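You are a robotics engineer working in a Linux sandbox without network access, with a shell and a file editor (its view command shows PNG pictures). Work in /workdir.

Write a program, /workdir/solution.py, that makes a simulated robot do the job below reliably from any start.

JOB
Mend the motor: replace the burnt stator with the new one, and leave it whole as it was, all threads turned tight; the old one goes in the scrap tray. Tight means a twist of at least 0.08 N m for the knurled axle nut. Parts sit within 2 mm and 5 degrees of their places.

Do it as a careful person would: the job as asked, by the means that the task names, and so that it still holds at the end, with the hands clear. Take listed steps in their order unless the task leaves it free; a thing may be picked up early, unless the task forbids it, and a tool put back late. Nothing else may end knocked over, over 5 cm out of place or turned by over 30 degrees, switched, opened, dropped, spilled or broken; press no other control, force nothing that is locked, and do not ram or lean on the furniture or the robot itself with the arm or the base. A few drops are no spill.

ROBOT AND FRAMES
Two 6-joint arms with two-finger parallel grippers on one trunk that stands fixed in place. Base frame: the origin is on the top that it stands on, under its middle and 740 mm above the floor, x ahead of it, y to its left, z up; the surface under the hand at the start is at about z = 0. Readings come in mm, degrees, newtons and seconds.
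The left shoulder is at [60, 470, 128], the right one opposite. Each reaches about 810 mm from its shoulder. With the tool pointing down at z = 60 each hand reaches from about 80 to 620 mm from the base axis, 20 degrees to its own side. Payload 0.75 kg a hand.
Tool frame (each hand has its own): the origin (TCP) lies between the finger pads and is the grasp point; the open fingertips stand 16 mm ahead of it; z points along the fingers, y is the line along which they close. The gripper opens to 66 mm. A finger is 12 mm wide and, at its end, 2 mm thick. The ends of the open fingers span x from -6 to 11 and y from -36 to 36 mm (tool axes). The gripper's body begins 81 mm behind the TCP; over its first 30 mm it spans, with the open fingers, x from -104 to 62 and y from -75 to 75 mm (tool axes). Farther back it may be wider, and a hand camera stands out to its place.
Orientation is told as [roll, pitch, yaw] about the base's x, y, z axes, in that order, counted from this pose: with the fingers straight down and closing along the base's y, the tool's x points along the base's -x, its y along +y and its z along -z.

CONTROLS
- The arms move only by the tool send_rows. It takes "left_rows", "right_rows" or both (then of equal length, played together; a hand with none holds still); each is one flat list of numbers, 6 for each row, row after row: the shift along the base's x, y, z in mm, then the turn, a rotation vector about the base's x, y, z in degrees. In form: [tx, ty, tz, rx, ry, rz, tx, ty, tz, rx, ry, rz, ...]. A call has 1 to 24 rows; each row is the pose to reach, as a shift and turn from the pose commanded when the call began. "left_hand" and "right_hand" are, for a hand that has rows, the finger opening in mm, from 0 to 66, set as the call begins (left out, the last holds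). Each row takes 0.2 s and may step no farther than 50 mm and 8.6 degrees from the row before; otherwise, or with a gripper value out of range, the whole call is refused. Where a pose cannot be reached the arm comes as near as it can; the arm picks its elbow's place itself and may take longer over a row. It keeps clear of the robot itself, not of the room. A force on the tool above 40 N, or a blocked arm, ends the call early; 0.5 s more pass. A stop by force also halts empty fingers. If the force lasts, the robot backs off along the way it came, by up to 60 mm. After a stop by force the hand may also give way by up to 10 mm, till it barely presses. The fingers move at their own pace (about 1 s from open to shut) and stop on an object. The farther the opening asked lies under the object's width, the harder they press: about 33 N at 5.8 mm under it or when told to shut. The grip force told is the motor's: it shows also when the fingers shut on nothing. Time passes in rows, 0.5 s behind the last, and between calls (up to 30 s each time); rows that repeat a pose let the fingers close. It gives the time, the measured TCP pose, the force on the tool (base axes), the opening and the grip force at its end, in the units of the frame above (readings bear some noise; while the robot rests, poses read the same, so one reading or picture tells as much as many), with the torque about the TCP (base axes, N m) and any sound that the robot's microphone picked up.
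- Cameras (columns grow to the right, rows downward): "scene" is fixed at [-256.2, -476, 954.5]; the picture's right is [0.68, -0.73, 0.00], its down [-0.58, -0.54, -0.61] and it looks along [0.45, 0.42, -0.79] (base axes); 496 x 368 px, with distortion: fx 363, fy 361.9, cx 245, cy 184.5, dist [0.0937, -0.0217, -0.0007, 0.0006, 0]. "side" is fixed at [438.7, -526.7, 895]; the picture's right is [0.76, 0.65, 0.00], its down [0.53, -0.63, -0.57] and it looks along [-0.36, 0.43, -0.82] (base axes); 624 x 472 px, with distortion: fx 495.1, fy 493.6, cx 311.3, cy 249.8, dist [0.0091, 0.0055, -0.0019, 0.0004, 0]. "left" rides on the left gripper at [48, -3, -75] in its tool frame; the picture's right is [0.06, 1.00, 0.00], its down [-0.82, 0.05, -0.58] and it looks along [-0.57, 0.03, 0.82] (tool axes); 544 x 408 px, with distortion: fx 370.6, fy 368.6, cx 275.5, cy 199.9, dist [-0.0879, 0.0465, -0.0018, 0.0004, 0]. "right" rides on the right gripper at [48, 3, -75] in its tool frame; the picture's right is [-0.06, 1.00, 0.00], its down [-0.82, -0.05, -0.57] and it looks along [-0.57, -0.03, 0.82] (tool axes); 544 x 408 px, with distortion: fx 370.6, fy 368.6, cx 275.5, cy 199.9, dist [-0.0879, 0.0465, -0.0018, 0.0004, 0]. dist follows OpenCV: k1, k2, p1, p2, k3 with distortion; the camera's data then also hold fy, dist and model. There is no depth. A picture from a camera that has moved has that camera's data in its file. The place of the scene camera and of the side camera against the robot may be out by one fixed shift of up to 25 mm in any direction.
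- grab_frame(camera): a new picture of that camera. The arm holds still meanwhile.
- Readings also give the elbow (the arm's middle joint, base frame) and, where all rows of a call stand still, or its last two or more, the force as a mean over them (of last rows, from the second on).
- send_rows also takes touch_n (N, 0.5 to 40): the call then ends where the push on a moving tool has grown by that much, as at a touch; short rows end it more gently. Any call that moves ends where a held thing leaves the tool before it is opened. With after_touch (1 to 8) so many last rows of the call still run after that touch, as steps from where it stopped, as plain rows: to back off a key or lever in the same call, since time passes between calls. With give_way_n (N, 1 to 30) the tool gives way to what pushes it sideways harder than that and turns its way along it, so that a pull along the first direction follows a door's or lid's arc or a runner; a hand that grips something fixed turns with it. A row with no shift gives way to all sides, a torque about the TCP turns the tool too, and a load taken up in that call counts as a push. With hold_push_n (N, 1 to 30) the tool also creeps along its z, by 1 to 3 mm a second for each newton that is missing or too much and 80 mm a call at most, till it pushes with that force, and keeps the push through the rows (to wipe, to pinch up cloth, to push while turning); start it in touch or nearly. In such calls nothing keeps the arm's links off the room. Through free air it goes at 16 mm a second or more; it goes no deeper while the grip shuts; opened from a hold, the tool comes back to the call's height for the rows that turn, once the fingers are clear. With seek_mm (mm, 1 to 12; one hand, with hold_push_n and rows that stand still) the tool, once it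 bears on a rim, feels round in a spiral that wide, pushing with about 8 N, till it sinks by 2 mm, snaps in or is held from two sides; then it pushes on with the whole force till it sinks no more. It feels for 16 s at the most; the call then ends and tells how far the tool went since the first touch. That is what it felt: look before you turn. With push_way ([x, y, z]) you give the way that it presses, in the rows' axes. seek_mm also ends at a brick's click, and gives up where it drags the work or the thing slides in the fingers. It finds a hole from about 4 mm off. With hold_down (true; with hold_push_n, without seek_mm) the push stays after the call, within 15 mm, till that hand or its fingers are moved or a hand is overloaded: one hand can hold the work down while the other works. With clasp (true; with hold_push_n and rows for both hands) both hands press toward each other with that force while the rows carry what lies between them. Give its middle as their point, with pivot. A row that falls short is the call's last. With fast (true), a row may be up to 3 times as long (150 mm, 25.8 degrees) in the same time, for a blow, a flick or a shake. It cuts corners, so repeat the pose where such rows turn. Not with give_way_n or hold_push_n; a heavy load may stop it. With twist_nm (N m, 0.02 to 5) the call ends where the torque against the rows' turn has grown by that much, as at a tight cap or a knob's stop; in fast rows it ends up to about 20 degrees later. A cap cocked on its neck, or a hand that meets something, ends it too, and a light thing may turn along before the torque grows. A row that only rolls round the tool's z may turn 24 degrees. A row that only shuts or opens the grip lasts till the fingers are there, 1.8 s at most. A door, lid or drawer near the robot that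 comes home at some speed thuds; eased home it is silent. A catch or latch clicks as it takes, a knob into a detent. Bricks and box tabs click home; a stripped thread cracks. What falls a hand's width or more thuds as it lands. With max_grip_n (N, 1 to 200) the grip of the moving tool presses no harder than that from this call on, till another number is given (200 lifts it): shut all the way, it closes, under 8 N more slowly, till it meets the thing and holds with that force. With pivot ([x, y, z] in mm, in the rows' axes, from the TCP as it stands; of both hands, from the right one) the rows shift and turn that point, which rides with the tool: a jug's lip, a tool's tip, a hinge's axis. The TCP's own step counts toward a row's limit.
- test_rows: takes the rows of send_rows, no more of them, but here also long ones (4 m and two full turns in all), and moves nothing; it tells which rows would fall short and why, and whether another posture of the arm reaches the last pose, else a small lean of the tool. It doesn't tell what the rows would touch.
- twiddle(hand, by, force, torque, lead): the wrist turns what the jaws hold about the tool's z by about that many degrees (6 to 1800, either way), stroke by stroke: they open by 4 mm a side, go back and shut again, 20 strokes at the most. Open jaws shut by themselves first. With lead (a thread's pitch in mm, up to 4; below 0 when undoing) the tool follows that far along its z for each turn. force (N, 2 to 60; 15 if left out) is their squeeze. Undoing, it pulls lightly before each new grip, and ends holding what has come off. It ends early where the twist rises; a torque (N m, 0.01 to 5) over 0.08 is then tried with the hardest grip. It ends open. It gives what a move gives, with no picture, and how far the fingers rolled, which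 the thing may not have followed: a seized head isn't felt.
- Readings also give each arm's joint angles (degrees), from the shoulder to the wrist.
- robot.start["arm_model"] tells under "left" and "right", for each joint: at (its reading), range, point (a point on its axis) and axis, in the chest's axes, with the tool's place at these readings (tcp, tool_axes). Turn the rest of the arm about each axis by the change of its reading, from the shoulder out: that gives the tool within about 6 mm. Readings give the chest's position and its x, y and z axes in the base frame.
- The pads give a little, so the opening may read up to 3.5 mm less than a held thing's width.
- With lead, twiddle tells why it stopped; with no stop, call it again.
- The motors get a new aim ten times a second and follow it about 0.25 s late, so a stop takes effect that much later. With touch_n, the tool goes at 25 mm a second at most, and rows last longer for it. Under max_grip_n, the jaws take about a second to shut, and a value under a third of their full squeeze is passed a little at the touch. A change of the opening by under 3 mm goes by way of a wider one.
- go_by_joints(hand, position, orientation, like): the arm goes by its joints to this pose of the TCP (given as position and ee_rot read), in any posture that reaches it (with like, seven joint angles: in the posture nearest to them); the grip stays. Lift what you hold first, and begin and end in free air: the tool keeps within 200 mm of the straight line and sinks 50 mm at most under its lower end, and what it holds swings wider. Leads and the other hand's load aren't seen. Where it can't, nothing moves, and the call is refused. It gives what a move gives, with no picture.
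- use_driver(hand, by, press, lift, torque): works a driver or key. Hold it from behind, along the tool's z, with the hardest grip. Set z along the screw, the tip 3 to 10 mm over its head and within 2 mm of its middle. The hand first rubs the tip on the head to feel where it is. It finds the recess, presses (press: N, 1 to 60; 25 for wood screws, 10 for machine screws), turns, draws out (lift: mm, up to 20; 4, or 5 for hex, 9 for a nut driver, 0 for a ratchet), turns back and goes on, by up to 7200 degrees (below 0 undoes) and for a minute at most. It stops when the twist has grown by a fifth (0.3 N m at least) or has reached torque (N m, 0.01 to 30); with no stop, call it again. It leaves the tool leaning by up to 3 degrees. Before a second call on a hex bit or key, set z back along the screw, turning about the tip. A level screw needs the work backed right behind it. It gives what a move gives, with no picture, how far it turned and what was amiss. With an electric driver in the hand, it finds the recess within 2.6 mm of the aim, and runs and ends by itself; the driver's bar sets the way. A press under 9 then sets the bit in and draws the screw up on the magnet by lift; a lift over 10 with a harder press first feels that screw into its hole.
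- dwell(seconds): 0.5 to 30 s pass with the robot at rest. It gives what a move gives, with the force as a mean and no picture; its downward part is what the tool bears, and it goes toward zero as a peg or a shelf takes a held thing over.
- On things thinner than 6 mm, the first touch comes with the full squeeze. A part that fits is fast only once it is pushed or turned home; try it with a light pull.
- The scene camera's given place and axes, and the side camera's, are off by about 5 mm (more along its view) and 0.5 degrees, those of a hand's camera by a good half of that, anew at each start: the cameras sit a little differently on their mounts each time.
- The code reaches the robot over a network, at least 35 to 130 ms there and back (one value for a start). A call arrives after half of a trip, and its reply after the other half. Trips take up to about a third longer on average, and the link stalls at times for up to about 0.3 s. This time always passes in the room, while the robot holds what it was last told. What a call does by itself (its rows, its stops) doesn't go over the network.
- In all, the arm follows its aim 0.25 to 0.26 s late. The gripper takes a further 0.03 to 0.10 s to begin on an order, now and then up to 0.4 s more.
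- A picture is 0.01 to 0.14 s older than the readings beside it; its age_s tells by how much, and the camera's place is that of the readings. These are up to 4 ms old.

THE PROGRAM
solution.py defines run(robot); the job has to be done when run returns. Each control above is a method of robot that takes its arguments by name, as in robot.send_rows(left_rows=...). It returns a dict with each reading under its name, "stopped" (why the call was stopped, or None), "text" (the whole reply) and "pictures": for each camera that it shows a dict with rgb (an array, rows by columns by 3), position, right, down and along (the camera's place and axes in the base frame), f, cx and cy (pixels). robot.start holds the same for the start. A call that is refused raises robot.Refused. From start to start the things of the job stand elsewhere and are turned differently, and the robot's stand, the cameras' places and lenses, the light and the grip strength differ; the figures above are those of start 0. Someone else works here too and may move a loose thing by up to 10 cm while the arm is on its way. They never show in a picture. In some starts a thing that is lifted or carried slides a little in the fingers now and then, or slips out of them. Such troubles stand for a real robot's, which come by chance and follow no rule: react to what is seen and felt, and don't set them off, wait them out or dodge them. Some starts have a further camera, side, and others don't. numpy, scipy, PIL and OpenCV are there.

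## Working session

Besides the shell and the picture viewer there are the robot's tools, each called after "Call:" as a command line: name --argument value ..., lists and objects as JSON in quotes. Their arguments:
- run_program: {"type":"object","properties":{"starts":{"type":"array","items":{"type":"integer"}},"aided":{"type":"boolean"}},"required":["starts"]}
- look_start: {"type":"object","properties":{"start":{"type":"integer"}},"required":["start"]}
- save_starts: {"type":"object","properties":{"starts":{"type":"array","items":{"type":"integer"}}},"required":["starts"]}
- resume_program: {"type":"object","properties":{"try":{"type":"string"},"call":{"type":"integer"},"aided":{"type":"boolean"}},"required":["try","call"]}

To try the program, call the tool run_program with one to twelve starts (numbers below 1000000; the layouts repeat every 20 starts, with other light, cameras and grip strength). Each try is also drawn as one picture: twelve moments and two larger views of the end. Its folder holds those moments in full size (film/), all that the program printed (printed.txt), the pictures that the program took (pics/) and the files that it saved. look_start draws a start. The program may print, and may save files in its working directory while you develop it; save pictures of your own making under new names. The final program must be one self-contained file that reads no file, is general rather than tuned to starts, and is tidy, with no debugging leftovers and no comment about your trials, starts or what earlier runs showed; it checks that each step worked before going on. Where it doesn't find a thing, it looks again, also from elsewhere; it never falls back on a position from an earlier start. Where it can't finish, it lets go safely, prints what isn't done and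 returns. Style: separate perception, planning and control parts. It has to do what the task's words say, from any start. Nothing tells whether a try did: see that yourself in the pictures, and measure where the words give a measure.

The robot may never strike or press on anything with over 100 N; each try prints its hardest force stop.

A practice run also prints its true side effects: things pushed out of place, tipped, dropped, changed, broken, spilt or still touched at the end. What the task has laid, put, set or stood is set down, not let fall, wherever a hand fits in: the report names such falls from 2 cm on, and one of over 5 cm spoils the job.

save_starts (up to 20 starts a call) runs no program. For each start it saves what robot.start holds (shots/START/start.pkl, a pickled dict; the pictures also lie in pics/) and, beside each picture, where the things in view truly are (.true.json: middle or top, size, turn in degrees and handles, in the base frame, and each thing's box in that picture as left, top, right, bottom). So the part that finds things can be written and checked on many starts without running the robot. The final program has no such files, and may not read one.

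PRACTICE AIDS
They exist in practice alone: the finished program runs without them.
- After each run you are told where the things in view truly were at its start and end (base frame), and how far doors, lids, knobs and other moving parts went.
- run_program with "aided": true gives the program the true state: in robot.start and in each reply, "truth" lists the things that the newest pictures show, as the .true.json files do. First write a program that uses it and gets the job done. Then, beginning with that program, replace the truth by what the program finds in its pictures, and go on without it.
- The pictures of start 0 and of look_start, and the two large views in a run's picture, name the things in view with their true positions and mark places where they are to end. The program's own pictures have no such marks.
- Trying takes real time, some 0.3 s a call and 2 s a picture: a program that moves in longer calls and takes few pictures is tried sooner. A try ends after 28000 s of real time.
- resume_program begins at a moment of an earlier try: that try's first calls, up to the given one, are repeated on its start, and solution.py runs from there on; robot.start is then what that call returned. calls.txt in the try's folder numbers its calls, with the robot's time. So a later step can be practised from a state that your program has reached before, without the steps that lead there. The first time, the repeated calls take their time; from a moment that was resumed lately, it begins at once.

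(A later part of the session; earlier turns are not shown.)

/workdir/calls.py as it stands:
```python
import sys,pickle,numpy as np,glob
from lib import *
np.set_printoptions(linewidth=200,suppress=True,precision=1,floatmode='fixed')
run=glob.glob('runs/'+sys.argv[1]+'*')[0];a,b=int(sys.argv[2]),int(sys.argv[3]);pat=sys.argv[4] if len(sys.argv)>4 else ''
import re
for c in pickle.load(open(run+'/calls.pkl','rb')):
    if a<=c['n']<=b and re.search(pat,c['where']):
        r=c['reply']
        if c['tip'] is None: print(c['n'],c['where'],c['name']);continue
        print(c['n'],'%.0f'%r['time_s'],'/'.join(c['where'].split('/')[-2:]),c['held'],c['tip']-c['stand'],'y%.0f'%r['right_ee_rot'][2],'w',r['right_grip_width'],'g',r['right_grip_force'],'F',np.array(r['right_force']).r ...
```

```bash
cd /workdir; cp lib.py bak/lib_03.py; echo 56; python3 calls.py 025_start56 46 58; echo 49; python3 calls.py 025_start49 73 82; echo 54; python3 calls.py 025_start54 158 166; grep -v lower runs/025_start49/steps.txt | cut -c1-150;  grep -v lower runs/025_start47/steps.txt | cut -c1-150| tail -12
```

```text
56
46 63 grip_nut/grip  [ -5.0  -0.6 114.4] y-2 w 16.8 g 22.2 F [ 0 10  3] T -0.01 
47 63 unscrew/ease  [ -5.0  -0.6 114.4] y-2 w 16.8 g 22.2 F [ 0 10  8] T 0.01 
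48 66 unscrew/roll  [ 12.0  -0.9 114.8] y176 w 12.6 g 22.4 F [ 4 -5 -2] T -0.11 
49 67 rise/move  [ 16.9  -2.1 117.9] y176 w 0.0 g 1.4 F [ 2 -6 -8] T 0.0 
50 68 rise/move  [ 16.3  -2.4 119.3] y176 w 0.0 g 17.9 F [ -2 -12  -4] T 0.0 stopped in row 1 (right hand): the held thing left the tool; the commanded pose is now the measured one
51 68 unscrew/ease  [ 16.6   0.6 118.6] y176 w 0.0 g 17.5 F [ 3 18  4] T 0.02 
52 70 around_nut/grip  [ 17.2   3.4 118.4] y176 w 27.9 g 0.0 F [ 2 15  2] T -0.01 
53 73 around_nut/roll  [ 11.4   4.7 131.7] y-1 w 27.9 g 0.0 F [ -2 -12  -3] T -0.05 
54 74 settle/move  [ -1.2   2.3 133.4] y-2 w 27.9 g 0.0 F [2 8 6] T 0.06 
55 76 grip_nut/grip  [ -1.8   1.2 134.3] y-2 w 0.0 g 17.4 F [2 4 7] T 0.03 
56 78 withdraw/grip  [ -2.8   1.7 133.1] y-2 w 32.1 g 0.1 F [0 4 2] T 0.02 
57 80 rise/move  [ -3.1   3.5 151.2] y-2 w 32.1 g 0.0 F [ -3 -20  -6] T -0.04 
58 84 move/move  [ -3.5 -72.4 216.9] y88 w 32.1 g 0.0 F [ 1 16  5] T -0.03 
49
73 99 grip_nut/grip  [ -4.0  -0.2 124.1] y-1 w 14.7 g 33.1 F [2 8 1] T -0.06 
74 100 unscrew/ease  [ -4.0  -0.1 124.2] y-1 w 14.7 g 32.8 F [ 0 -6 -6] T 0.0 
75 102 unscrew/roll  [  3.7  -0.0 127.4] y178 w 13.4 g 33.2 F [ 0 -4 -5] T -0.03 
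76 103 rise/move  [  3.9   0.8 139.8] y179 w 0.0 g 23.6 F [1 6 2] T 0.0 stopped in row 1 (right hand): the held thing left the tool; the commanded pose is now the measured one
77 104 rise/move  [  4.6   5.7 152.8] y179 w 0.0 g 23.6 F [ -2 -14  -6] T 0.02 
78 106 recover/grip  [  5.0   6.3 155.1] y178 w 30.7 g 0.0 F [ -1 -11  -2] T -0.05 
79 110 move/move  [  1.8   3.4 174.5] y89 w 30.7 g 0.0 F [ -3 -19  -7] T 0.03 
80 110 move/move  [ -2.4   1.6 158.6] y88 w 30.7 g 0.0 F [ 2 20  5] T -0.02 
81 persist/recover/look/look grab_frame
82 112 move/move  [ -0.4  -4.2 140.0] y88 w 30.7 g 0.1 F [ 3 21  3] T -0.01 
54
158 218 settle/creep  [ -3.6  -1.0 119.4] y-1 w 28.5 g 0.0 F [2 9 4] T 0.0 
159 220 grip_nut/grip  [ -4.2   0.4 119.2] y-1 w 16.8 g 32.3 F [2 9 3] T 0.03 
160 220 unscrew/ease  [ -4.2   0.5 119.2] y-2 w 16.8 g 32.9 F [ 0 -1  1] T -0.01 
161 223 unscrew/roll  [ 10.6 -13.8 119.7] y118 w 0.0 g 24.3 F [2 6 2] T -0.1 stopped in row 8 (right hand): the held thing left the tool; the commanded pose is now the measured one
162 223 rise/move  [  9.6 -13.8 126.5] y117 w 0.0 g 24.0 F [ 0 -1 -6] T 0.02 
163 225 rise/move  [  8.7 -13.5 135.8] y116 w 0.0 g 23.9 F [ 0 -2 -7] T 0.02 
164 226 rise/move axle n [  8.8 -12.6 144.3] y114 w 0.0 g 23.7 F [ 2  5 -4] T 0.03 
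165 228 recover/grip  [  8.4 -11.2 147.6] y114 w 31.2 g 0.1 F [ 2 10 -2] T -0.02 
166 229 move/move  [ -3.5   1.4 168.5] y87 w 31.2 g 0.0 F [ -4 -20  -7] T -0.02 
survey  n37 t48
  ! 76 103 persist/unscrew/rise/move  stopped in row 1 (right hand): the held thing left the tool; the commanded pose is now the measured one
recover axle nut n81 t110
unscrew  n181 t248 hold [ 1.3 -0.  20.9] lean 1.5 err [ 0.7  0.5 -1.1] tilt [8.6 9. ] w 16.4
park  n196 t265
take_off thrust bearing n211 t282 hold [ 3.4 -0.2 18.9] lean 0.9 err [ 0.3 -0.2 -1.8] tilt [0.4 0. ] w 16.8
park  n227 t298
take_off propeller n242 t316 hold [ 3.1 -0.1 21.5] lean 5.2 err [-0.2  0.1 -2.5] tilt [4.6 1. ] w 14.6
park  n256 t333
take_off bell n270 t353 hold [ 3.5 -0.1 23.7] lean 0.6 err [ 0.1  0.1 -1.5] tilt [1.6 1. ] w 36.5
park  n287 t370
take_off burnt stator n302 t389 hold [ 2.9 -0.2 23. ] lean 0.2 err [ 0.4  0.9 -1.4] tilt [0.5 1. ] w 29.8
park  n317 t406
take_off thrust bearing n177 t252 hold [ 2.9 -0.  13.4] lean 0.2 err [ 0.5  0.3 -1.8] tilt [1.2 1. ] w 17.1
park  n192 t271
take_off propeller n205 t290 hold [ 2.4 -0.1 15.2] lean 0.1 err [-0.4  0.7 -1.9] tilt [0.7 1. ] w 15.2
park  n222 t309
search bell n255 t351
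recover bell n255 t351
search bell n287 t392
recover bell n287 t392
search bell n319 t432
recover bell n319 t432
search bell n351 t472
recover bell n351 t472
```

```bash
cd /workdir; ls; wc -l src/*.py; cat src/a_head.py src/e_plan.py src/f_arm.py
```

```text
__pycache__
all11.pkl
ana.py
bak
build.sh
bund.py
bund2.py
calls.py
dbg.py
dev.py
dev_solution.py
ed.py
exp.py
fs.py
jl.py
jm.pkl
jm.py
kin.py
lay.py
lib.py
mont.py
ov.py
pics
plot.py
pr.py
recal.py
runs
shots
solution.py
src
start0
sur.pkl
sur.py
sv.py
t1.py
t10.py
t11.py
t12.py
t13.py
t14.py
t15.py
t16.py
t17.py
t2.py
t3.py
t4.py
t5.py
t6.py
t7.py
t8.py
t9.py
trk.py
v
wrap.py
  143 src/a_head.py
  313 src/b_view.py
  186 src/c_parts.py
  108 src/d_ground.py
  123 src/e_plan.py
  189 src/f_arm.py
  488 src/g_job.py
 1550 total
"""Replace the burnt stator of the motor on the thrust stand.

Lengths are in mm and angles in degrees, in the robot's base frame.
The file has four parts: geometry, perception, planning and control.
"""
import copy

import cv2
import numpy as np
from scipy.ndimage import map_coordinates
from scipy.spatial.transform import Rotation

# =============================================================================
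# Geometry
# =============================================================================

UP = np.array([0.0, 0.0, 1.0])
TOOL_DOWN = np.diag([-1.0, 1.0, -1.0])


class Trouble(Exception):
    """A step did not work and cannot be put right."""


def turn(vector):
    return Rotation.from_rotvec(vector, degrees=True).as_matrix()


def turn_vector(matrix):
    return Rotation.from_matrix(matrix).as_rotvec(degrees=True)


def tool_axes(roll, pitch, yaw):
    return Rotation.from_euler("xyz", [roll, pitch, yaw], degrees=True).as_matrix() @ TOOL_DOWN


def nearest_rotation(matrix):
    u, _, v = np.linalg.svd(matrix)
    return u @ v


def unit(v):
    return v / np.maximum(np.linalg.norm(v, axis=-1, keepdims=True), 1e-9)


def wrap(angle, period=360.0):
    return (angle + period / 2) % period - period / 2


def heading(angle):
    return np.array([np.cos(np.radians(angle)), np.sin(np.radians(angle)), 0.0])


def bearing_of(vector):
    return np.degrees(np.arctan2(vector[1], vector[0]))


def jacobian(function, x, step=1e-3):
    value = function(x)
    return value, np.array([(function(x + e * step) - value) / step for e in np.eye(len(x))]).T


class Pose:
    """A place p and axes R (as columns)."""

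    def __init__(self, p=(0, 0, 0), R=np.eye(3)):
        self.p, self.R = np.array(p, float), np.array(R, float)

    def __matmul__(self, other):
        return Pose(self.p + self.R @ other.p, self.R @ other.R)

    def inverse(self):
        return Pose(-self.R.T @ self.p, self.R.T)

    def apply(self, points):
        return np.asarray(points, float) @ self.R.T + self.p

    def moved(self, shift=(0, 0, 0), spin=(0, 0, 0)):
        return Pose(self.p + shift, turn(spin) @ self.R)

    def nudged(self, step):
        return self.moved(step[:3], step[3:])

    def step_to(self, other):
        return np.r_[other.p - self.p, turn_vector(other.R @ self.R.T)]

    def at_height(self, z):
        return Pose([self.p[0], self.p[1], z], self.R)

    @property
    def yaw(self):
        """Direction of the x axis, seen from above."""
        return bearing_of(self.R[:, 0])

    @property
    def lean(self):
        """Angle between the z axis and the plumb line."""
        return np.degrees(np.arccos(min(abs(self.R[2, 2]), 1.0)))


def upright(place, yaw=0.0):
    return Pose(place, turn(UP * yaw))


def pointing_down(place, yaw):
    return Pose(place, tool_axes(0, 0, yaw))


class Chain:
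    """Kinematics of one arm, from the arm model that the robot gives."""

    JOINTS = [0, 1, 3, 4, 5, 6]

    def __init__(self, model, chest):
        self.zero = np.array(model["at"], float)[self.JOINTS]
        self.range = np.array(model["range"], float)[self.JOINTS]
        self.points = chest.apply(np.array(model["point"], float)[self.JOINTS])
        self.axes = unit(np.array(model["axis"], float)[self.JOINTS]) @ chest.R.T
        self.tool = chest @ Pose(model["tcp"], nearest_rotation(np.array(model["tool_axes"]).T))

    def solve(self, q):
        """The tool's pose at these joint angles, and its change for a degree of each."""
        R, t = np.eye(3), np.zeros(3)
        axes, points = np.empty((6, 3)), np.empty((6, 3))
        for i, Q in enumerate(turn(self.axes * (q - self.zero)[:, None])):
            axes[i], points[i] = R @ self.axes[i], R @ self.points[i] + t
            R, t = R @ Q, t + R @ (self.points[i] - Q @ self.points[i])
        pose = Pose(t, R) @ self.tool
        return pose, np.r_[np.radians(np.cross(axes, pose.p - points).T), axes.T]

    def forward(self, q):
        return self.solve(q)[0]

    def inverse(self, goal, q, forward=None):
        """Joint angles near q for this pose; None where it is out of reach."""
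        for _ in range(40):
            pose, J = self.solve(q)
            error = (forward(q) if forward else pose).step_to(goal)
            if np.abs(error).max() < 0.005:
                return q
            step = np.linalg.lstsq(J, error, rcond=None)[0]
            q = q + step * min(1.0, 20 / np.abs(step).max())
        return None


# =============================================================================
# Planning
# =============================================================================

CARRY = 165.0                # height of the fingertips between places
WORK_YAW = 90.0              # the hand's yaw at the motor, which gives the best view of the stand
# Places of the hand, each with its yaw, from which its camera sees all that it can reach.
SURVEY = [(330, -470, 315, 80), (220, -350, 315, 100), (60, -290, 315, 90), (70, -170, 300, 80), (250, -200, 300, 100)]


def hand_at(point, yaw, offset=TIP[0]):
    """The tool pointing down with its fingertips at a point, which lies offset along the tool's x."""
    axes = tool_axes(0, 0, yaw)
    return Pose(point - axes @ [offset, 0, TIP_Z], axes)


def hand_yaw(tool):
    return wrap(tool.yaw + 180)


def carrying(hold, place, yaw):
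    """The tool's pose, at about this yaw, that stands a held part upright at a place."""
    axes = tool_axes(0, 0, yaw)
    axis = axes @ hold.R[:, 2]
    axes = turn(unit(np.cross(axis, UP)) * np.degrees(np.arccos(np.clip(axis[2], -1, 1)))) @ axes
    return Pose(place - axes @ hold.p, axes)


def hand_outline(opening):
    """Points on the fingers and points on the gripper's body, in the tool's frame."""
    fingers = [[x, side * min(opening / 2 + 2.6 + 0.42 * s, 75), TIP_Z - s] for side in (-1, 1)
               for s in (0, 12, 25, 45, 70) for x in (TIP_X[0] + 0.21 * s, TIP_X[1] - 0.35 * s)]
    body = [[x, y, -81] for x in np.linspace(-104, 62, 9) for y in np.linspace(-75, 75, 8)]
    camera = [[x, y, -62] for x in (35, 55, 75) for y in (-22, 0, 22)]
    return np.array(fingers), np.array(body + camera)


class Space:
    """How much room there is, at several heights, over each place of the table.

    What is neither bare mat nor a known thing is taken to rise away from the robot, as the leaflet does.
    """

    LEVELS = np.array([0, 9, 27, 42, 75, 95, 125, 155, 200])

    def __init__(self, ground, shoulder, stand, motor, tray, parts, cleared=()):
        """motor lists the parts on the axle; parts and cleared give poses on the table, to avoid or to ignore."""
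        self.shoulder, self.stand, self.points = shoulder, stand, ground.points
        things = [(self.disc(shoulder, 112), 15), (self.disc(shoulder, 70), 300), (self.disc([0, 0], 58), 110),
                  (self.box(upright([-90, 0, 0]), 150, 64), 300),
                  (self.box(stand, 2 * PLATE[0] + 4, 2 * PLATE[1] + 4), 8), (self.box(stand, 150, 70), 40),
                  (self.disc(stand.p, 23), 94), (self.disc(stand.p, 10), 136 if NUT in motor else AXLE_TIP + 2),
                  (self.box(tray, TRAY[0] + 6, TRAY[1] + 6) & ~self.box(tray, TRAY[0] - 16, TRAY[1] - 16), TRAY[2])]
        things += [(self.footprint(part, pose), part.height) for part, pose in parts.items()]
        if PROPELLER in motor:
            things.append((self.footprint(PROPELLER, stand), 103))
        self.tray = self.box(tray, TRAY[0] + 16, TRAY[1] + 16)
        known = np.any([mask for mask, _ in things] + [self.tray]
                       + [self.footprint(part, pose, 8) for part, pose in cleared], 0)
        bare = cv2.morphologyEx(ground.bare.astype(np.uint8), cv2.MORPH_OPEN, np.ones((5, 5), np.uint8)) > 0
        rows = np.arange(len(bare))[:, None]
        last_bare = np.maximum.accumulate(np.where(bare | known, rows, -1), 0)
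        height = np.where(bare | known, 0.0, 5 + 1.4 * CELL * (rows - last_bare) * (last_bare >= 0))
        for mask, top in things:
            height = np.maximum(height, mask * top)
        self.distance = np.array([CELL * cv2.distanceTransform((height <= z).astype(np.uint8), cv2.DIST_L2, 5)
                                  for z in self.LEVELS])

    def disc(self, centre, radius):
        return np.linalg.norm(self.points[..., :2] - centre[:2], axis=-1) <= radius

    def box(self, pose, length, width):
        return in_box(self.points, pose, length, width)

    def footprint(self, part, pose, margin=2):
        if part is PROPELLER:
            return self.box(pose, 228 + 2 * margin, 24 + 2 * margin)
        return self.disc(pose.p, part.radius + margin)

    def cells(self, points):
        index = np.round((points[..., :2] - Ground.LOW) / CELL).astype(int)
        return tuple(np.moveaxis(np.clip(index, 0, np.array(self.tray.shape) - 1), -1, 0))

    def room(self, points):
        """The least distance from a set of points (the last axis but one) to anything as high as they are."""
        level = np.maximum(np.searchsorted(self.LEVELS, points[..., 2] - 3, "right") - 1, 0)
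        return self.distance[(level,) + self.cells(points)].min(-1)

    def hand_score(self, part, places, yaw):
        """How well the hand fits around a part at each place, with this yaw; below 0 it does not."""
        hand = hand_at(UP * part.hold, yaw)
        fingers, body = (self.room(places[:, None] + hand.apply(points)) for points in hand_outline(part.opening))
        away = places - self.shoulder
        wrist = np.abs(wrap(np.degrees(np.arctan2(away[:, 1], away[:, 0])) - yaw))
        score = np.minimum(2.5 * fingers, np.minimum(body, 30)) - 1
        return np.where(wrist < 160, score, -100)

    def best_yaw(self, part, place, yaws=range(-90, 270, 15)):
        """The yaw of the hand, among these, that leaves the most room to grip a part."""
        return max(yaws, key=lambda yaw: self.hand_score(part, place[None], yaw)[0] - 0.03 * abs(yaw - WORK_YAW))

    def parking(self, part):
        """A free place near the stand to set a part down, as its pose with the hand's yaw."""
        reach = np.linalg.norm((self.points - self.shoulder)[..., :2], axis=-1)
        usable = (reach > 190) & (reach < 480) & (self.distance[0] > 15) & ~self.tray
        places = self.points[::3, ::3][usable[::3, ::3]]
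        if not len(places):
            raise Trouble("there is no free place on the table")
        sweep = 114 if part is PROPELLER else 45
        way = self.stand.p + (places[:, None] - self.stand.p) * np.linspace(0.3, 1, 6)[:, None] + UP * (CARRY - 5)
        base = (np.minimum(self.room(way) - sweep, 30) - 0.04 * np.linalg.norm(places - self.stand.p, axis=-1)
                - 0.6 * np.maximum(60 - places[:, 0], 0))    # the table's edge is behind the robot's base
        best = -np.inf, None
        for yaw in range(0, 181, 15):
            line = np.linspace(-106, 106, 15) if part is PROPELLER else np.zeros(1)
            free = self.room(places[:, None] + line[:, None] * heading(yaw)) - max(part.radius, 12)
            score = (base + 1.5 * np.minimum(free, 38) + self.hand_score(part, places, yaw)
                     - 100 * (free < 10) - 0.06 * abs(yaw - WORK_YAW))
            if score.max() > best[0]:
                best = score.max(), upright(places[score.argmax()], yaw)
        return best[1]


# =============================================================================
# Control: one arm
# =============================================================================

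class Arm:
    """Moves the tool to true poses, making up for the joints' friction and sag.

    A joint follows its command only once that lies at the edge of a dead band.
    slack is where in the band each command lies, and sag is what it lacks beyond that.
    drags holds the upward forces that the friction alone has shown on the way down.
    """

    BAND = np.array([0.3, 2.2, 1.0, 0.45, 0.35, 0.65])

    def __init__(self, robot, side):
        self.robot, self.side = robot, side
        start = robot.start
        chest = Pose(start["chest position"], np.array(start["chest axes"], float).T)
        self.chain = Chain(start["arm_model"][side], chest)
        self.shoulder = self.chain.points[0] * [1, 1, 0]
        self.calibration = Calibration(self.chain)
        self.gain = gain_of(start["pictures"][side])
        self.take(start)
        self.calibration.mount = self.reading.inverse() @ View(start["pictures"][side]).pose
        # The hand starts pointing down, with a command that leans against its sag.
        command = Pose(self.reading.p, tool_axes(*-np.array(start[side + "_ee_rot"])))
        self.aim = self.chain.inverse(command, self.q)
        self.slack, self.sag = np.zeros(6), self.aim - self.q
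        self.drags = [5.0]

    def take(self, reply):
        """Take in the readings of a reply."""
        side = self.side
        self.reading = Pose(reply[side + "_position"], tool_axes(*reply[side + "_ee_rot"]))
        coarse = np.array(reply[side + "_joint angles"], float)[Chain.JOINTS]
        fine = self.chain.inverse(self.reading, coarse)
        self.q = coarse if fine is None or np.abs(fine - coarse).max() > 2 else fine
        self.opening = reply[side + "_grip_width"]
        self.force = np.array(reply[side + "_force"], float)
        self.twist = reply[side + "_torque"][2]
        self.stopped = reply.get("stopped")

    @property
    def tool(self):
        return self.calibration.tool(self.q)

    @property
    def tip(self):
        return self.tool.apply(TIP)

    def joints_for(self, goal, near):
        q = self.chain.inverse(goal, near, self.calibration.tool)
        if q is None or np.any(q < self.chain.range[:, 0] + 1) or np.any(q > self.chain.range[:, 1] - 1):
            raise Trouble("a pose is out of reach")
        return q

    def aims_for(self, path, relax):
        """The commands that take the joints along a path, in steps that the robot allows."""
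        slack, last, aims = self.slack, self.q, [self.aim]
        for q in path:
            moving = np.abs(q - last) > 0.02
            slack = np.where(moving, np.sign(q - last) * self.BAND / 2, slack * (1 - relax))
            last = np.where(moving, q, last)
            before, aim = aims[-1], q + slack + self.sag
            step = self.chain.forward(before).step_to(self.chain.forward(aim))
            only_rolls = np.abs(aim - before)[:5].max() < 0.01
            count = int(max(np.linalg.norm(step[:3]) / 46, np.linalg.norm(step[3:]) / (23 if only_rolls else 8))) + 1
            aims += [before + (aim - before) * (k + 1) / count for k in range(count)]
        return aims[1:]

    def play(self, path, opening=None, relax=0.0, touching=False, **options):
        """Take the joints through the angles in path. False if the move was stopped.

        Where the tool may be touching something, a shortfall is not put down to sag.
        """
        aims = self.aims_for(path, relax)
        if opening is not None:
            options[self.side + "_hand"] = float(opening)
        for k in range(0, len(aims), 24):
            command = self.chain.forward(self.aim)
            rows = [command.step_to(self.chain.forward(aim)) for aim in aims[k:k + 24]]
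            options[self.side + "_rows"] = [float(x) for x in np.ravel(rows)]
            self.take(self.robot.send_rows(**options))
            self.aim = self.q if self.stopped else aims[k:k + 24][-1]
            if self.stopped:
                break
        lag = self.aim - self.q - self.sag
        self.slack = np.clip(lag, -self.BAND / 2, self.BAND / 2)
        if not (touching or self.stopped):
            self.sag = self.sag + lag - self.slack
        return not self.stopped

    def move(self, goal, stride=20.0, **options):
        """Go straight toward a pose, stride mm a row. False if the move was stopped."""
        start = self.tool
        swing = wrap(bearing_of(goal.p - self.shoulder) - bearing_of(start.p - self.shoulder))
        spin = self.q[5] + swing - wrap(self.q[5] + swing - (goal.yaw - start.yaw))
        rest = start.moved(spin=UP * spin).step_to(goal)
        count = int(max(np.linalg.norm(rest[:3]) / stride, (abs(spin) + np.linalg.norm(rest[3:])) / 6.5)) + 1
        path = [self.q]
        for share in np.arange(1, count + 1) / count:
            path.append(self.joints_for(start.moved(spin=UP * spin * share).nudged(rest * share), path[-1]))
        arrived = self.play(path[1:], **options)
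        if arrived and rest[2] < -25:
            self.drags.append(self.force[2])
        return arrived

    def creep(self, goal, tolerance, **options):
        """One short move toward a pose, by the fewest joints that will do, sparing the heavy ones."""
        error = self.tool.step_to(goal) / tolerance
        J = self.chain.solve(self.q)[1] / tolerance[:, None]
        best = np.inf, None
        for choice in range(1, 64):
            free = np.array([choice >> i & 1 for i in range(6)], bool)
            step = np.zeros(6)
            step[free] = np.linalg.lstsq(J[:, free], error, rcond=None)[0]
            reversal = free & (step * self.slack < 0)
            cost = (np.sum((error - J @ step) ** 2) + free @ [0.05, 0.4, 0.3, 0.05, 0.05, 0.02]
                    + reversal @ [0.02, 1.0, 0.2, 0.02, 0.02, 0.0])
            if cost < best[0]:
                best = cost, step
        return self.play([self.q + best[1]], **options)

    def settle(self, goal, across=0.7, along=2.0, lean=1.0, tries=6):
        """Creep up to a pose in free air until it is within the tolerances."""
        tolerance = np.array([across, across, along, lean, lean, 2 * lean])
        if np.abs(self.tool.step_to(goal)).max() > 8:
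            self.move(goal, stride=8)
        for _ in range(tries):
            if np.all(np.abs(self.tool.step_to(goal)) <= tolerance) or self.stopped or self.bears:
                break
            self.creep(goal, tolerance, relax=0.6)

    @property
    def bears(self):
        """Whether something pushes the tool up harder than the joints' friction does."""
        return self.force[2] > np.median(self.drags) + 6.5

    def glide(self, goal):
        """Come down through free air to just over a pose, in ever shorter moves."""
        for height in (14, 6):
            if self.tool.p[2] - goal.p[2] > height + 2.5:
                self.move(goal.moved(UP * height), stride=4 + height)

    def lower(self, goal, beyond=0.0):
        """Lower the tool in small steps to beyond mm under the goal, or until it bears on something.

        Returns how far above the goal it came to rest.
        """
        tolerance = np.array([0.7, 0.7, 0.8, 1.2, 1.2, 2.0])
        rest = height = self.tool.p[2] - goal.p[2]
        for _ in range(int(rest + beyond) // 2 + 3):
            if rest < 1 - beyond:
                break
            height = max(min(height, rest) - 3, -beyond)
            going = self.creep(goal.moved(UP * height), tolerance, touching=True)
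            rest = self.tool.p[2] - goal.p[2]
            if not going or self.bears or rest > height + 5:
                self.ease()
                break
        return rest

    def ease(self, share=0.5):
        """Stop pushing or pulling, and stay."""
        self.play([self.q], relax=share, touching=True)

    def rise(self, height, stride=6.0):
        """Go straight up till the fingertips are at this height."""
        climb = height - self.tip[2]
        return climb < 1 or self.move(self.tool.moved(UP * climb), stride, touching=True)

    def grip(self, opening, force=200):
        """Set the fingers, and wait until they are there."""
        rows = 4 + int(abs(opening - self.opening) / 14)
        self.play([self.q] * rows, opening, touching=True, max_grip_n=force)

    def roll(self, angle):
        """Turn the hand about its own axis; a positive angle is clockwise from above."""
        count = int(abs(angle) / 21) + 1
        return self.play([self.q + np.eye(6)[5] * angle * (k + 1) / count for k in range(count)], touching=True)

    def look(self):
        """A picture of the hand's camera."""
        picture = self.robot.grab_frame(camera=self.side)["pictures"][self.side]
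        view = View(picture, self.gain, self.q, self.opening)
        self.calibration.place(view)
        return view
```

```bash
cd /workdir; cat src/g_job.py
```

```text
# =============================================================================
# Control: the job
# =============================================================================

class Slipped(Trouble):
    """A part is not in the fingers when it should be."""


class Cell:
    """The working arm, and what it has seen of the things around it."""

    def __init__(self, robot):
        self.arm = Arm(robot, "right")
        self.calibration = self.arm.calibration
        self.ground = Ground()
        self.tray = None
        self.motor = [BURNT, BELL, PROPELLER, BEARING, NUT]    # the parts on the axle, from below
        self.loose = {}                                        # the parts on the table, with their poses
        self.held, self.hold = None, None                      # the part in the hand, and its pose there
        self.blade_yaw = None                                  # the propeller's yaw on the axle

    @property
    def stand(self):
        return self.calibration.stand()

    def space(self, without=None):
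        others = {part: pose for part, pose in self.loose.items() if part is not without}
        cleared = [(without, self.loose[without])] if without in self.loose else []
        return Space(self.ground, self.arm.shoulder, self.stand, self.motor, self.tray, others, cleared)

    def seated(self, view, part, z=None):
        """The part's pose, if the view shows it on the axle."""
        return fit_seated(view, part, self.stand, part.seat if z is None else z, self.blade_yaw)

    def look(self, landmark=None):
        """Take a picture and learn from it; landmark is a part that sits on the axle."""
        view = self.arm.look()
        if self.held:
            self.hold = fit_held(view, self.held, self.arm.tool, self.hold) or self.hold
        self.calibration.use_plate(view)
        pose = landmark and self.seated(view, landmark)
        if pose:
            self.calibration.use_axle(view, pose.apply(UP * landmark.height * 0.7))
        if self.held:
            view.blocked |= part_shadow(view, self.held, self.arm.tool @ self.hold)
        self.ground.note(view)
        return view

    def check_hold(self):
        if self.held and abs(self.arm.opening - (2 * self.held.radius - 0.8)) > 2.5:
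            raise Slipped(f"the {self.held.name} is not in the fingers")

    def move(self, goal, **options):
        """A move through free air."""
        for _ in range(3):
            arrived = self.arm.move(goal, **options)
            self.check_hold()
            if arrived:
                return
        raise Trouble(f"the arm is held up ({self.arm.stopped})")

    def travel(self, goal):
        """Go up, across and down to a pose."""
        arm = self.arm
        height = max(CARRY + TIP_Z, goal.p[2])
        if np.abs(arm.tool.step_to(goal)[[0, 1, 5]]).max() > 30:
            if arm.tool.p[2] < height - 15:
                self.move(arm.tool.at_height(height))
            self.move(goal.at_height(height), stride=25)
        self.move(goal)

    def sweep(self, near=None):
        """Look over the table from above with the fingers wide open, first over a given place."""
        self.arm.grip(66)
        first = [] if near is None else [(*(near * [1, 1, 0] + [0, -30, 270]), WORK_YAW)]
        for *place, yaw in first + SURVEY:
            self.travel(pointing_down(place, yaw))
            yield self.arm.look()

    def survey(self):
        """Find the stand, the tray and the new stator, and learn where the hand truly is."""
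        calibration = self.calibration
        views = []
        for _ in range(2):
            views += self.sweep()
            mount = fit_mount(views, calibration.mount)
            if mount:
                calibration.mount = mount
            for view in views:
                calibration.place(view)
            matches = sorted(((*find_stand(view), view) for view in views), key=lambda match: -match[1])
            if mount and matches[0][1] > 0.6:
                break
        else:
            raise Trouble("the motor's stand was not found" if mount else "the fingers were not seen")
        calibration.state[calibration.STAND] = *matches[0][0].p[:2], 90 + wrap(matches[0][0].yaw - 90, 180)
        for *_, view in matches:
            calibration.use_plate(view)
        self.arm.gain = np.median([self.arm.gain * gain_of({"rgb": view.rgb}) for view in views], 0)
        self.study_motor()
        for view in views:
            calibration.place(view)
            self.ground.note(view)
        self.tray, score = find_tray(views, self.stand.p / 2 + self.arm.shoulder / 2, 400)
        if score < 0.5:
            raise Trouble("the scrap tray was not found")
        if not (any(self.spot(view, STATOR) for view in views[::-1]) or self.search(STATOR)):
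            raise Trouble("the new stator was not found")

    def study_motor(self):
        """Look at the motor from several sides, which sorts out the errors of the wrist."""
        self.blade_yaw = self.stand.yaw
        yaws = []
        for back, height, yaw in ((70, 200, 90), (45, 150, 140), (45, 150, 40), (10, 150, 10), (10, 150, 170), (10, 150, 90)):
            self.travel(hand_at(self.stand.p + UP * height - heading(yaw) * back, yaw))
            view = self.look(BELL if height < CARRY else None)
            pose = self.seated(view, PROPELLER)
            if pose:
                yaws.append(self.blade_yaw + wrap(pose.yaw - self.blade_yaw, 180))
                self.blade_yaw = np.median(yaws)
        if not yaws:
            raise Trouble("the propeller was not found on the motor")

    def spot(self, view, part):
        """Note where a part stands, if this view shows it in a place where it can be."""
        for pose in find_standing(view, part, view.pose.p * [1, 1, 0]):
            taken = [other.p for known, other in self.loose.items() if known is not part]
            if (np.linalg.norm(pose.p - self.arm.shoulder) < 640 and np.linalg.norm(pose.p - self.stand.p) > 45
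                    and all(np.linalg.norm(pose.p - place) > 18 for place in taken)):
                self.loose[part] = pose
                return True
        return False

    def search(self, part, near=None):
        """Look for a part around a place, and then all over the table."""
        self.loose.pop(part, None)
        for view in self.sweep(near):
            self.ground.note(view)
            if self.spot(view, part):
                return True
        return False


class Handler(Cell):
    """Picks parts up and puts them down."""

    def close_on(self, part, pose):
        """Grip a part that stands at this pose between the fingers."""
        arm = self.arm
        arm.grip(0)
        self.held = part
        self.hold = arm.tool.inverse() @ pose
        self.hold.p[1] = 0
        self.check_hold()

    def release(self, height):
        """Open the fingers, and go up till their tips are at this height."""
        part, self.held = self.held, None
        self.arm.grip(part.opening)
        self.arm.rise(height)

    def recover(self, part):
        """Find a part that has got away. Unless it is seen on the table, it is felt for on the axle."""
        arm = self.arm
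        lost_at, self.held = arm.tip, None
        may_be_back = part not in self.motor and np.linalg.norm((lost_at - self.stand.p)[:2]) < 25
        self.motor = [other for other in self.motor if other is not part]
        arm.grip(part.opening)
        if may_be_back:
            self.travel(hand_at(self.stand.p + UP * CARRY, WORK_YAW))
            may_be_back = self.seated(self.look(), part, AXLE_TIP - 2.5 if part is NUT else None)
        if may_be_back or not self.search(part, lost_at):
            self.motor.append(part)

    def take_off(self, part):
        """Draw the topmost part off the axle."""
        arm = self.arm
        yaw = self.blade_yaw if part is PROPELLER else WORK_YAW
        arm.grip(part.opening)
        self.travel(hand_at(self.stand.p + UP * (AXLE_TIP + 14), yaw))
        view = self.look(part)
        if part is PROPELLER:
            yaw = (self.seated(view, part) or upright(view.pose.p, yaw)).yaw
        self.move(hand_at(self.stand.p + UP * (part.seat + part.height + 6), yaw), stride=10)
        self.look(part)
        goal = hand_at(self.stand.p + UP * (part.seat + part.hold), yaw)
        arm.glide(goal)
        arm.lower(goal)
        self.close_on(part, upright(self.stand.p + UP * part.seat, yaw))
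        self.motor.remove(part)
        self.draw_up(AXLE_TIP + part.hold + 12)

    def draw_up(self, height):
        """Lift what has been gripped, and see that it came along."""
        for _ in range(3):
            self.arm.rise(height, stride=4)
            self.check_hold()
            if self.arm.tip[2] > height - 6:
                self.look()
                return
        raise Trouble(f"the {self.held.name} does not come free")

    def approach(self, part):
        """Bring the open hand over a part on the table; returns the hand's yaw."""
        arm = self.arm
        for _ in range(5):
            pose = self.loose[part]
            yaws = [pose.yaw + k * 180 for k in (-1, 0, 1)] if part is PROPELLER else range(-90, 270, 15)
            yaw = self.space(part).best_yaw(part, pose.p, yaws)
            self.travel(hand_at(pose.p + UP * CARRY - heading(yaw) * 25, yaw))
            arm.grip(part.opening)
            for height, back, search in ((CARRY, 25, 12), (part.height + 45, 8, 8), (part.height + 8, 0, 5)):
                if height < CARRY:
                    self.move(hand_at(pose.p + UP * height - heading(yaw) * back, yaw))
                view = self.look()
                pose = fit_standing(view, part, pose, search)
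                if pose is None:
                    break
                self.loose[part] = pose
                yaw += wrap(pose.yaw - yaw, 180) * (part is PROPELLER)
            else:
                return yaw
            if not (self.spot(view, part) or self.search(part, self.loose[part].p)):
                break
        raise Trouble(f"the {part.name} was not made out")

    def pick_up(self, part):
        """Take a part from the table."""
        yaw = self.approach(part)
        pose = self.loose[part]
        goal = hand_at(pose.p + UP * part.hold, yaw, 0.8 if part is NUT else TIP[0])
        self.arm.glide(goal)
        if self.arm.lower(goal) > 4:
            raise Slipped(f"the fingers did not get down around the {part.name}")
        self.close_on(part, upright(pose.p, yaw))
        del self.loose[part]
        self.draw_up(part.hold + 30)

    def set_down(self, place, yaw):
        """Stand the held part on a level surface; None if something is in the way, else its pose."""
        arm, part = self.arm, self.held
        self.travel(carrying(self.hold, place + UP * 32, yaw))
        self.look()
        goal = carrying(self.hold, place, yaw)
        arm.glide(goal.moved(UP * 2))
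        self.check_hold()
        height = arm.lower(goal, beyond=7)
        self.check_hold()
        if height > 4.5:
            arm.rise(arm.tip[2] + 40)
            return None
        pose = arm.tool @ self.hold
        self.release(place[2] + part.height + 14)
        return upright([*pose.p[:2], place[2]], pose.yaw)

    def park(self):
        """Stand the held part on a free place of the table."""
        part = self.held
        for _ in range(5):
            place = self.plan_parking(part)
            self.travel(carrying(self.hold, place.p + UP * (CARRY - part.hold) - heading(place.yaw) * 30, place.yaw))
            self.look()
            if self.space().room(place.p[None]) < part.radius + 12:
                continue
            pose = self.set_down(place.p, place.yaw)
            if pose:
                self.loose[part] = fit_standing(self.look(), part, pose, 5) or pose
                return
            self.ground.bare &= np.linalg.norm(self.ground.points - place.p, axis=-1) > 25
        raise Trouble(f"the {part.name} could not be set down")

    def plan_parking(self, part):
        """A place for a part that leaves room for the long propeller."""
        kept = dict(self.loose)
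        if PROPELLER in self.motor:
            self.loose[PROPELLER] = self.space().parking(PROPELLER)
        place = self.space().parking(part)
        self.loose = kept
        return place

    def scrap(self):
        """Stand the held part in the tray."""
        part = self.held
        for _ in range(4):
            yaw = self.space().best_yaw(part, self.tray.p + UP * 4)
            self.travel(carrying(self.hold, self.tray.p + UP * 215 - heading(yaw) * 45, yaw))
            tray, score = find_tray([self.look()], self.tray.p, 130)
            if score < 0.3:
                tray, score = find_tray(self.look_around(self.tray.p), self.tray.p, 160)
            moved, self.tray = np.linalg.norm(tray.p - self.tray.p), tray
            if score >= 0.3 and moved < 15 and self.set_down(tray.p + UP * 4, yaw):
                return
        raise Trouble(f"the {part.name} could not be put in the tray")

    def look_around(self, place):
        """Views of a place from above and from three sides."""
        views = []
        for yaw in (40, 90, 140):
            self.travel(hand_at(place + UP * 285 - heading(yaw) * 40, yaw))
            views.append(self.look())
        return views

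    def put_on(self):
        """Slide the held part down the axle to its seat; the fingers stay shut."""
        arm, part = self.arm, self.held
        seat = AXLE_TIP - 2.5 if part is NUT else part.seat
        for miss in [(0, 0), (0, 0), (1.8, 0), (-1.8, 0), (0, 1.8), (0, -1.8), (0, 0), (3, 0), (-3, 0), (0, 3), (0, -3)]:
            def goal(z):
                yaw = WORK_YAW
                if part is PROPELLER:
                    yaw = self.blade_yaw - wrap((arm.tool @ self.hold).yaw - hand_yaw(arm.tool), 180)
                return carrying(self.hold, self.stand.p + [*miss, z], yaw)
            if np.linalg.norm(arm.tool.step_to(goal(0))[:2]) > 30:
                self.travel(goal(CARRY - part.hold))
                self.look()
            self.move(goal(AXLE_TIP + 14), stride=10)
            self.look()
            arm.glide(goal(part.entry))
            arm.settle(goal(part.entry + 4), along=2.5)
            self.check_hold()
            height = arm.lower(goal(seat), beyond=6)
            self.check_hold()
            if height < (2.5 if part is NUT else 4.5):
                self.motor.append(part)
                return
            arm.rise(arm.tip[2] + 12, stride=4)
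            self.check_hold()
        raise Trouble(f"the {part.name} does not go on the axle")


class Job(Handler):
    """The steps of the repair."""

    def __init__(self, robot):
        super().__init__(robot)
        self.robot = robot
        self.undone = ["take the motor apart", "scrap the burnt stator", "fit the new stator",
                       "put the motor together", "tighten the axle nut"]

    def clear_other_arm(self):
        other = Arm(self.robot, "left")
        if abs(other.tool.p[1]) < 350:
            other.move(other.tool.at_height(max(other.tool.p[2], 330)))
            other.move(pointing_down(other.shoulder + [240, 0, 330], 0))

    def around_nut(self, yaw, height=115.0, offset=0.0):
        """Put the open fingers around the nut, with the hand's axis on the axle."""
        arm = self.arm
        arm.grip(NUT.opening - 3)
        arm.roll(wrap(hand_yaw(arm.tool) - 90) + 90 - yaw)
        arm.settle(hand_at(self.stand.p + UP * height, yaw, offset), across=0.8, along=2.0, lean=1.0)

    def grip_nut(self, force=200):
        self.arm.grip(0, force)
        if abs(self.arm.opening - 16.6) > 2.5:
            raise Trouble("the axle nut is not between the fingers")

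    def unscrew(self):
        """Turn the nut, half a turn at a time, until a light pull lifts it off."""
        arm = self.arm
        self.travel(hand_at(self.stand.p + UP * 142, WORK_YAW, 0))
        arm.grip(NUT.opening)
        self.look(NUT)
        arm.glide(hand_at(self.stand.p + UP * 111, WORK_YAW, 0))
        for stroke in range(30):
            self.around_nut(0, min(114.5 + 0.4 * stroke, 119.5))
            self.grip_nut()
            arm.ease(1.0)
            start, height = arm.tool, arm.tip[2]
            arm.roll(-180)
            arm.rise(height + 6)
            if arm.tip[2] > height + 2.5 and arm.force[2] > -12:
                arm.rise(arm.tip[2] + 8, stride=4)
            if arm.tip[2] > height + 8:
                self.held, self.hold = NUT, start.inverse() @ upright(self.stand.p + UP * (AXLE_TIP - 2.7))
                self.motor.remove(NUT)
                self.draw_up(142)
                return
            arm.ease(1.0)
        raise Trouble("the axle nut does not come off")

    def screw_on(self):
        """Turn the nut down, and then on in small steps until the twist shows that it is tight."""
        arm = self.arm
        self.held = None
        idle = []
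        arm.roll(90)
        for stroke in range(22):
            self.around_nut(180, 115.0 + max(3 - stroke, 0))
            self.grip_nut()
            start = arm.tool.p
            for step in [180] if stroke < 7 else [45] * 4:
                arm.roll(step)
                if stroke < 7:
                    idle.append(arm.twist)
                elif arm.twist > np.median(idle) + 0.07 or np.linalg.norm((arm.tool.p - start)[:2]) > 2.5:
                    if self.tighten(np.median(idle)):
                        return
                    break
        raise Trouble("the axle nut does not get tight")

    def tighten(self, idle):
        """Whether a few small turns bring the twist safely over the 0.08 N m that is asked."""
        arm = self.arm
        self.around_nut(135, 114.5, 1.2)
        self.grip_nut()
        twists = []
        for _ in range(14):
            arm.roll(5)
            twists.append(arm.twist - idle)
            if len(twists) >= 4 and np.mean(twists[-4:]) > 0.14:
                break
        print(f"twist on the axle nut: {np.mean(twists[-4:]):.2f} N m")
        return np.mean(twists[-4:]) > 0.10

    def persist(self, step, part):
        """Carry out a step with a part, and begin it again if the part gets away."""
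        for _ in range(4):
            try:
                return step(part)
            except Slipped as slip:
                print(f"{slip}; looking for it")
                self.recover(part)
        raise Trouble(f"the {part.name} keeps getting away")

    def remove(self, part):
        if part not in self.motor:
            self.pick_up(part)
        elif part is NUT:
            self.unscrew()
        else:
            self.take_off(part)
        if part is BURNT:
            self.scrap()
        else:
            self.park()

    def install(self, part):
        if part in self.motor:
            self.take_off(part)
        else:
            self.pick_up(part)
        self.put_on()
        if part is not NUT:
            self.release(AXLE_TIP + 14)
            if not self.seated(self.look(part), part):
                raise Slipped(f"the {part.name} is not on its seat")

    def done(self):
        self.undone.pop(0)

    def carry_out(self):
        self.clear_other_arm()
        self.survey()
        for part in (NUT, BEARING, PROPELLER, BELL):
            self.persist(self.remove, part)
        self.done()
        self.persist(self.remove, BURNT)
        self.done()
        self.persist(self.install, STATOR)
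        self.done()
        for part in (BELL, PROPELLER, BEARING, NUT):
            self.persist(self.install, part)
        self.done()
        self.screw_on()
        self.done()

    def withdraw(self):
        """Set down what is still held, let go, and take the hand clear."""
        if self.held and self.arm.opening > 5:
            self.park()
        self.held = None
        self.arm.grip(np.clip(self.arm.opening, 32, 66))
        self.arm.rise(CARRY)
        self.move(hand_at(self.arm.tip * [1, 1, 0] + [0, -80, 230], WORK_YAW))


def run(robot):
    job = Job(robot)
    for step in (job.carry_out, job.withdraw):
        try:
            step()
        except (Trouble, robot.Refused) as trouble:
            print("stopped:", trouble)
    if job.undone:
        print("not done:", "; ".join(job.undone))
```

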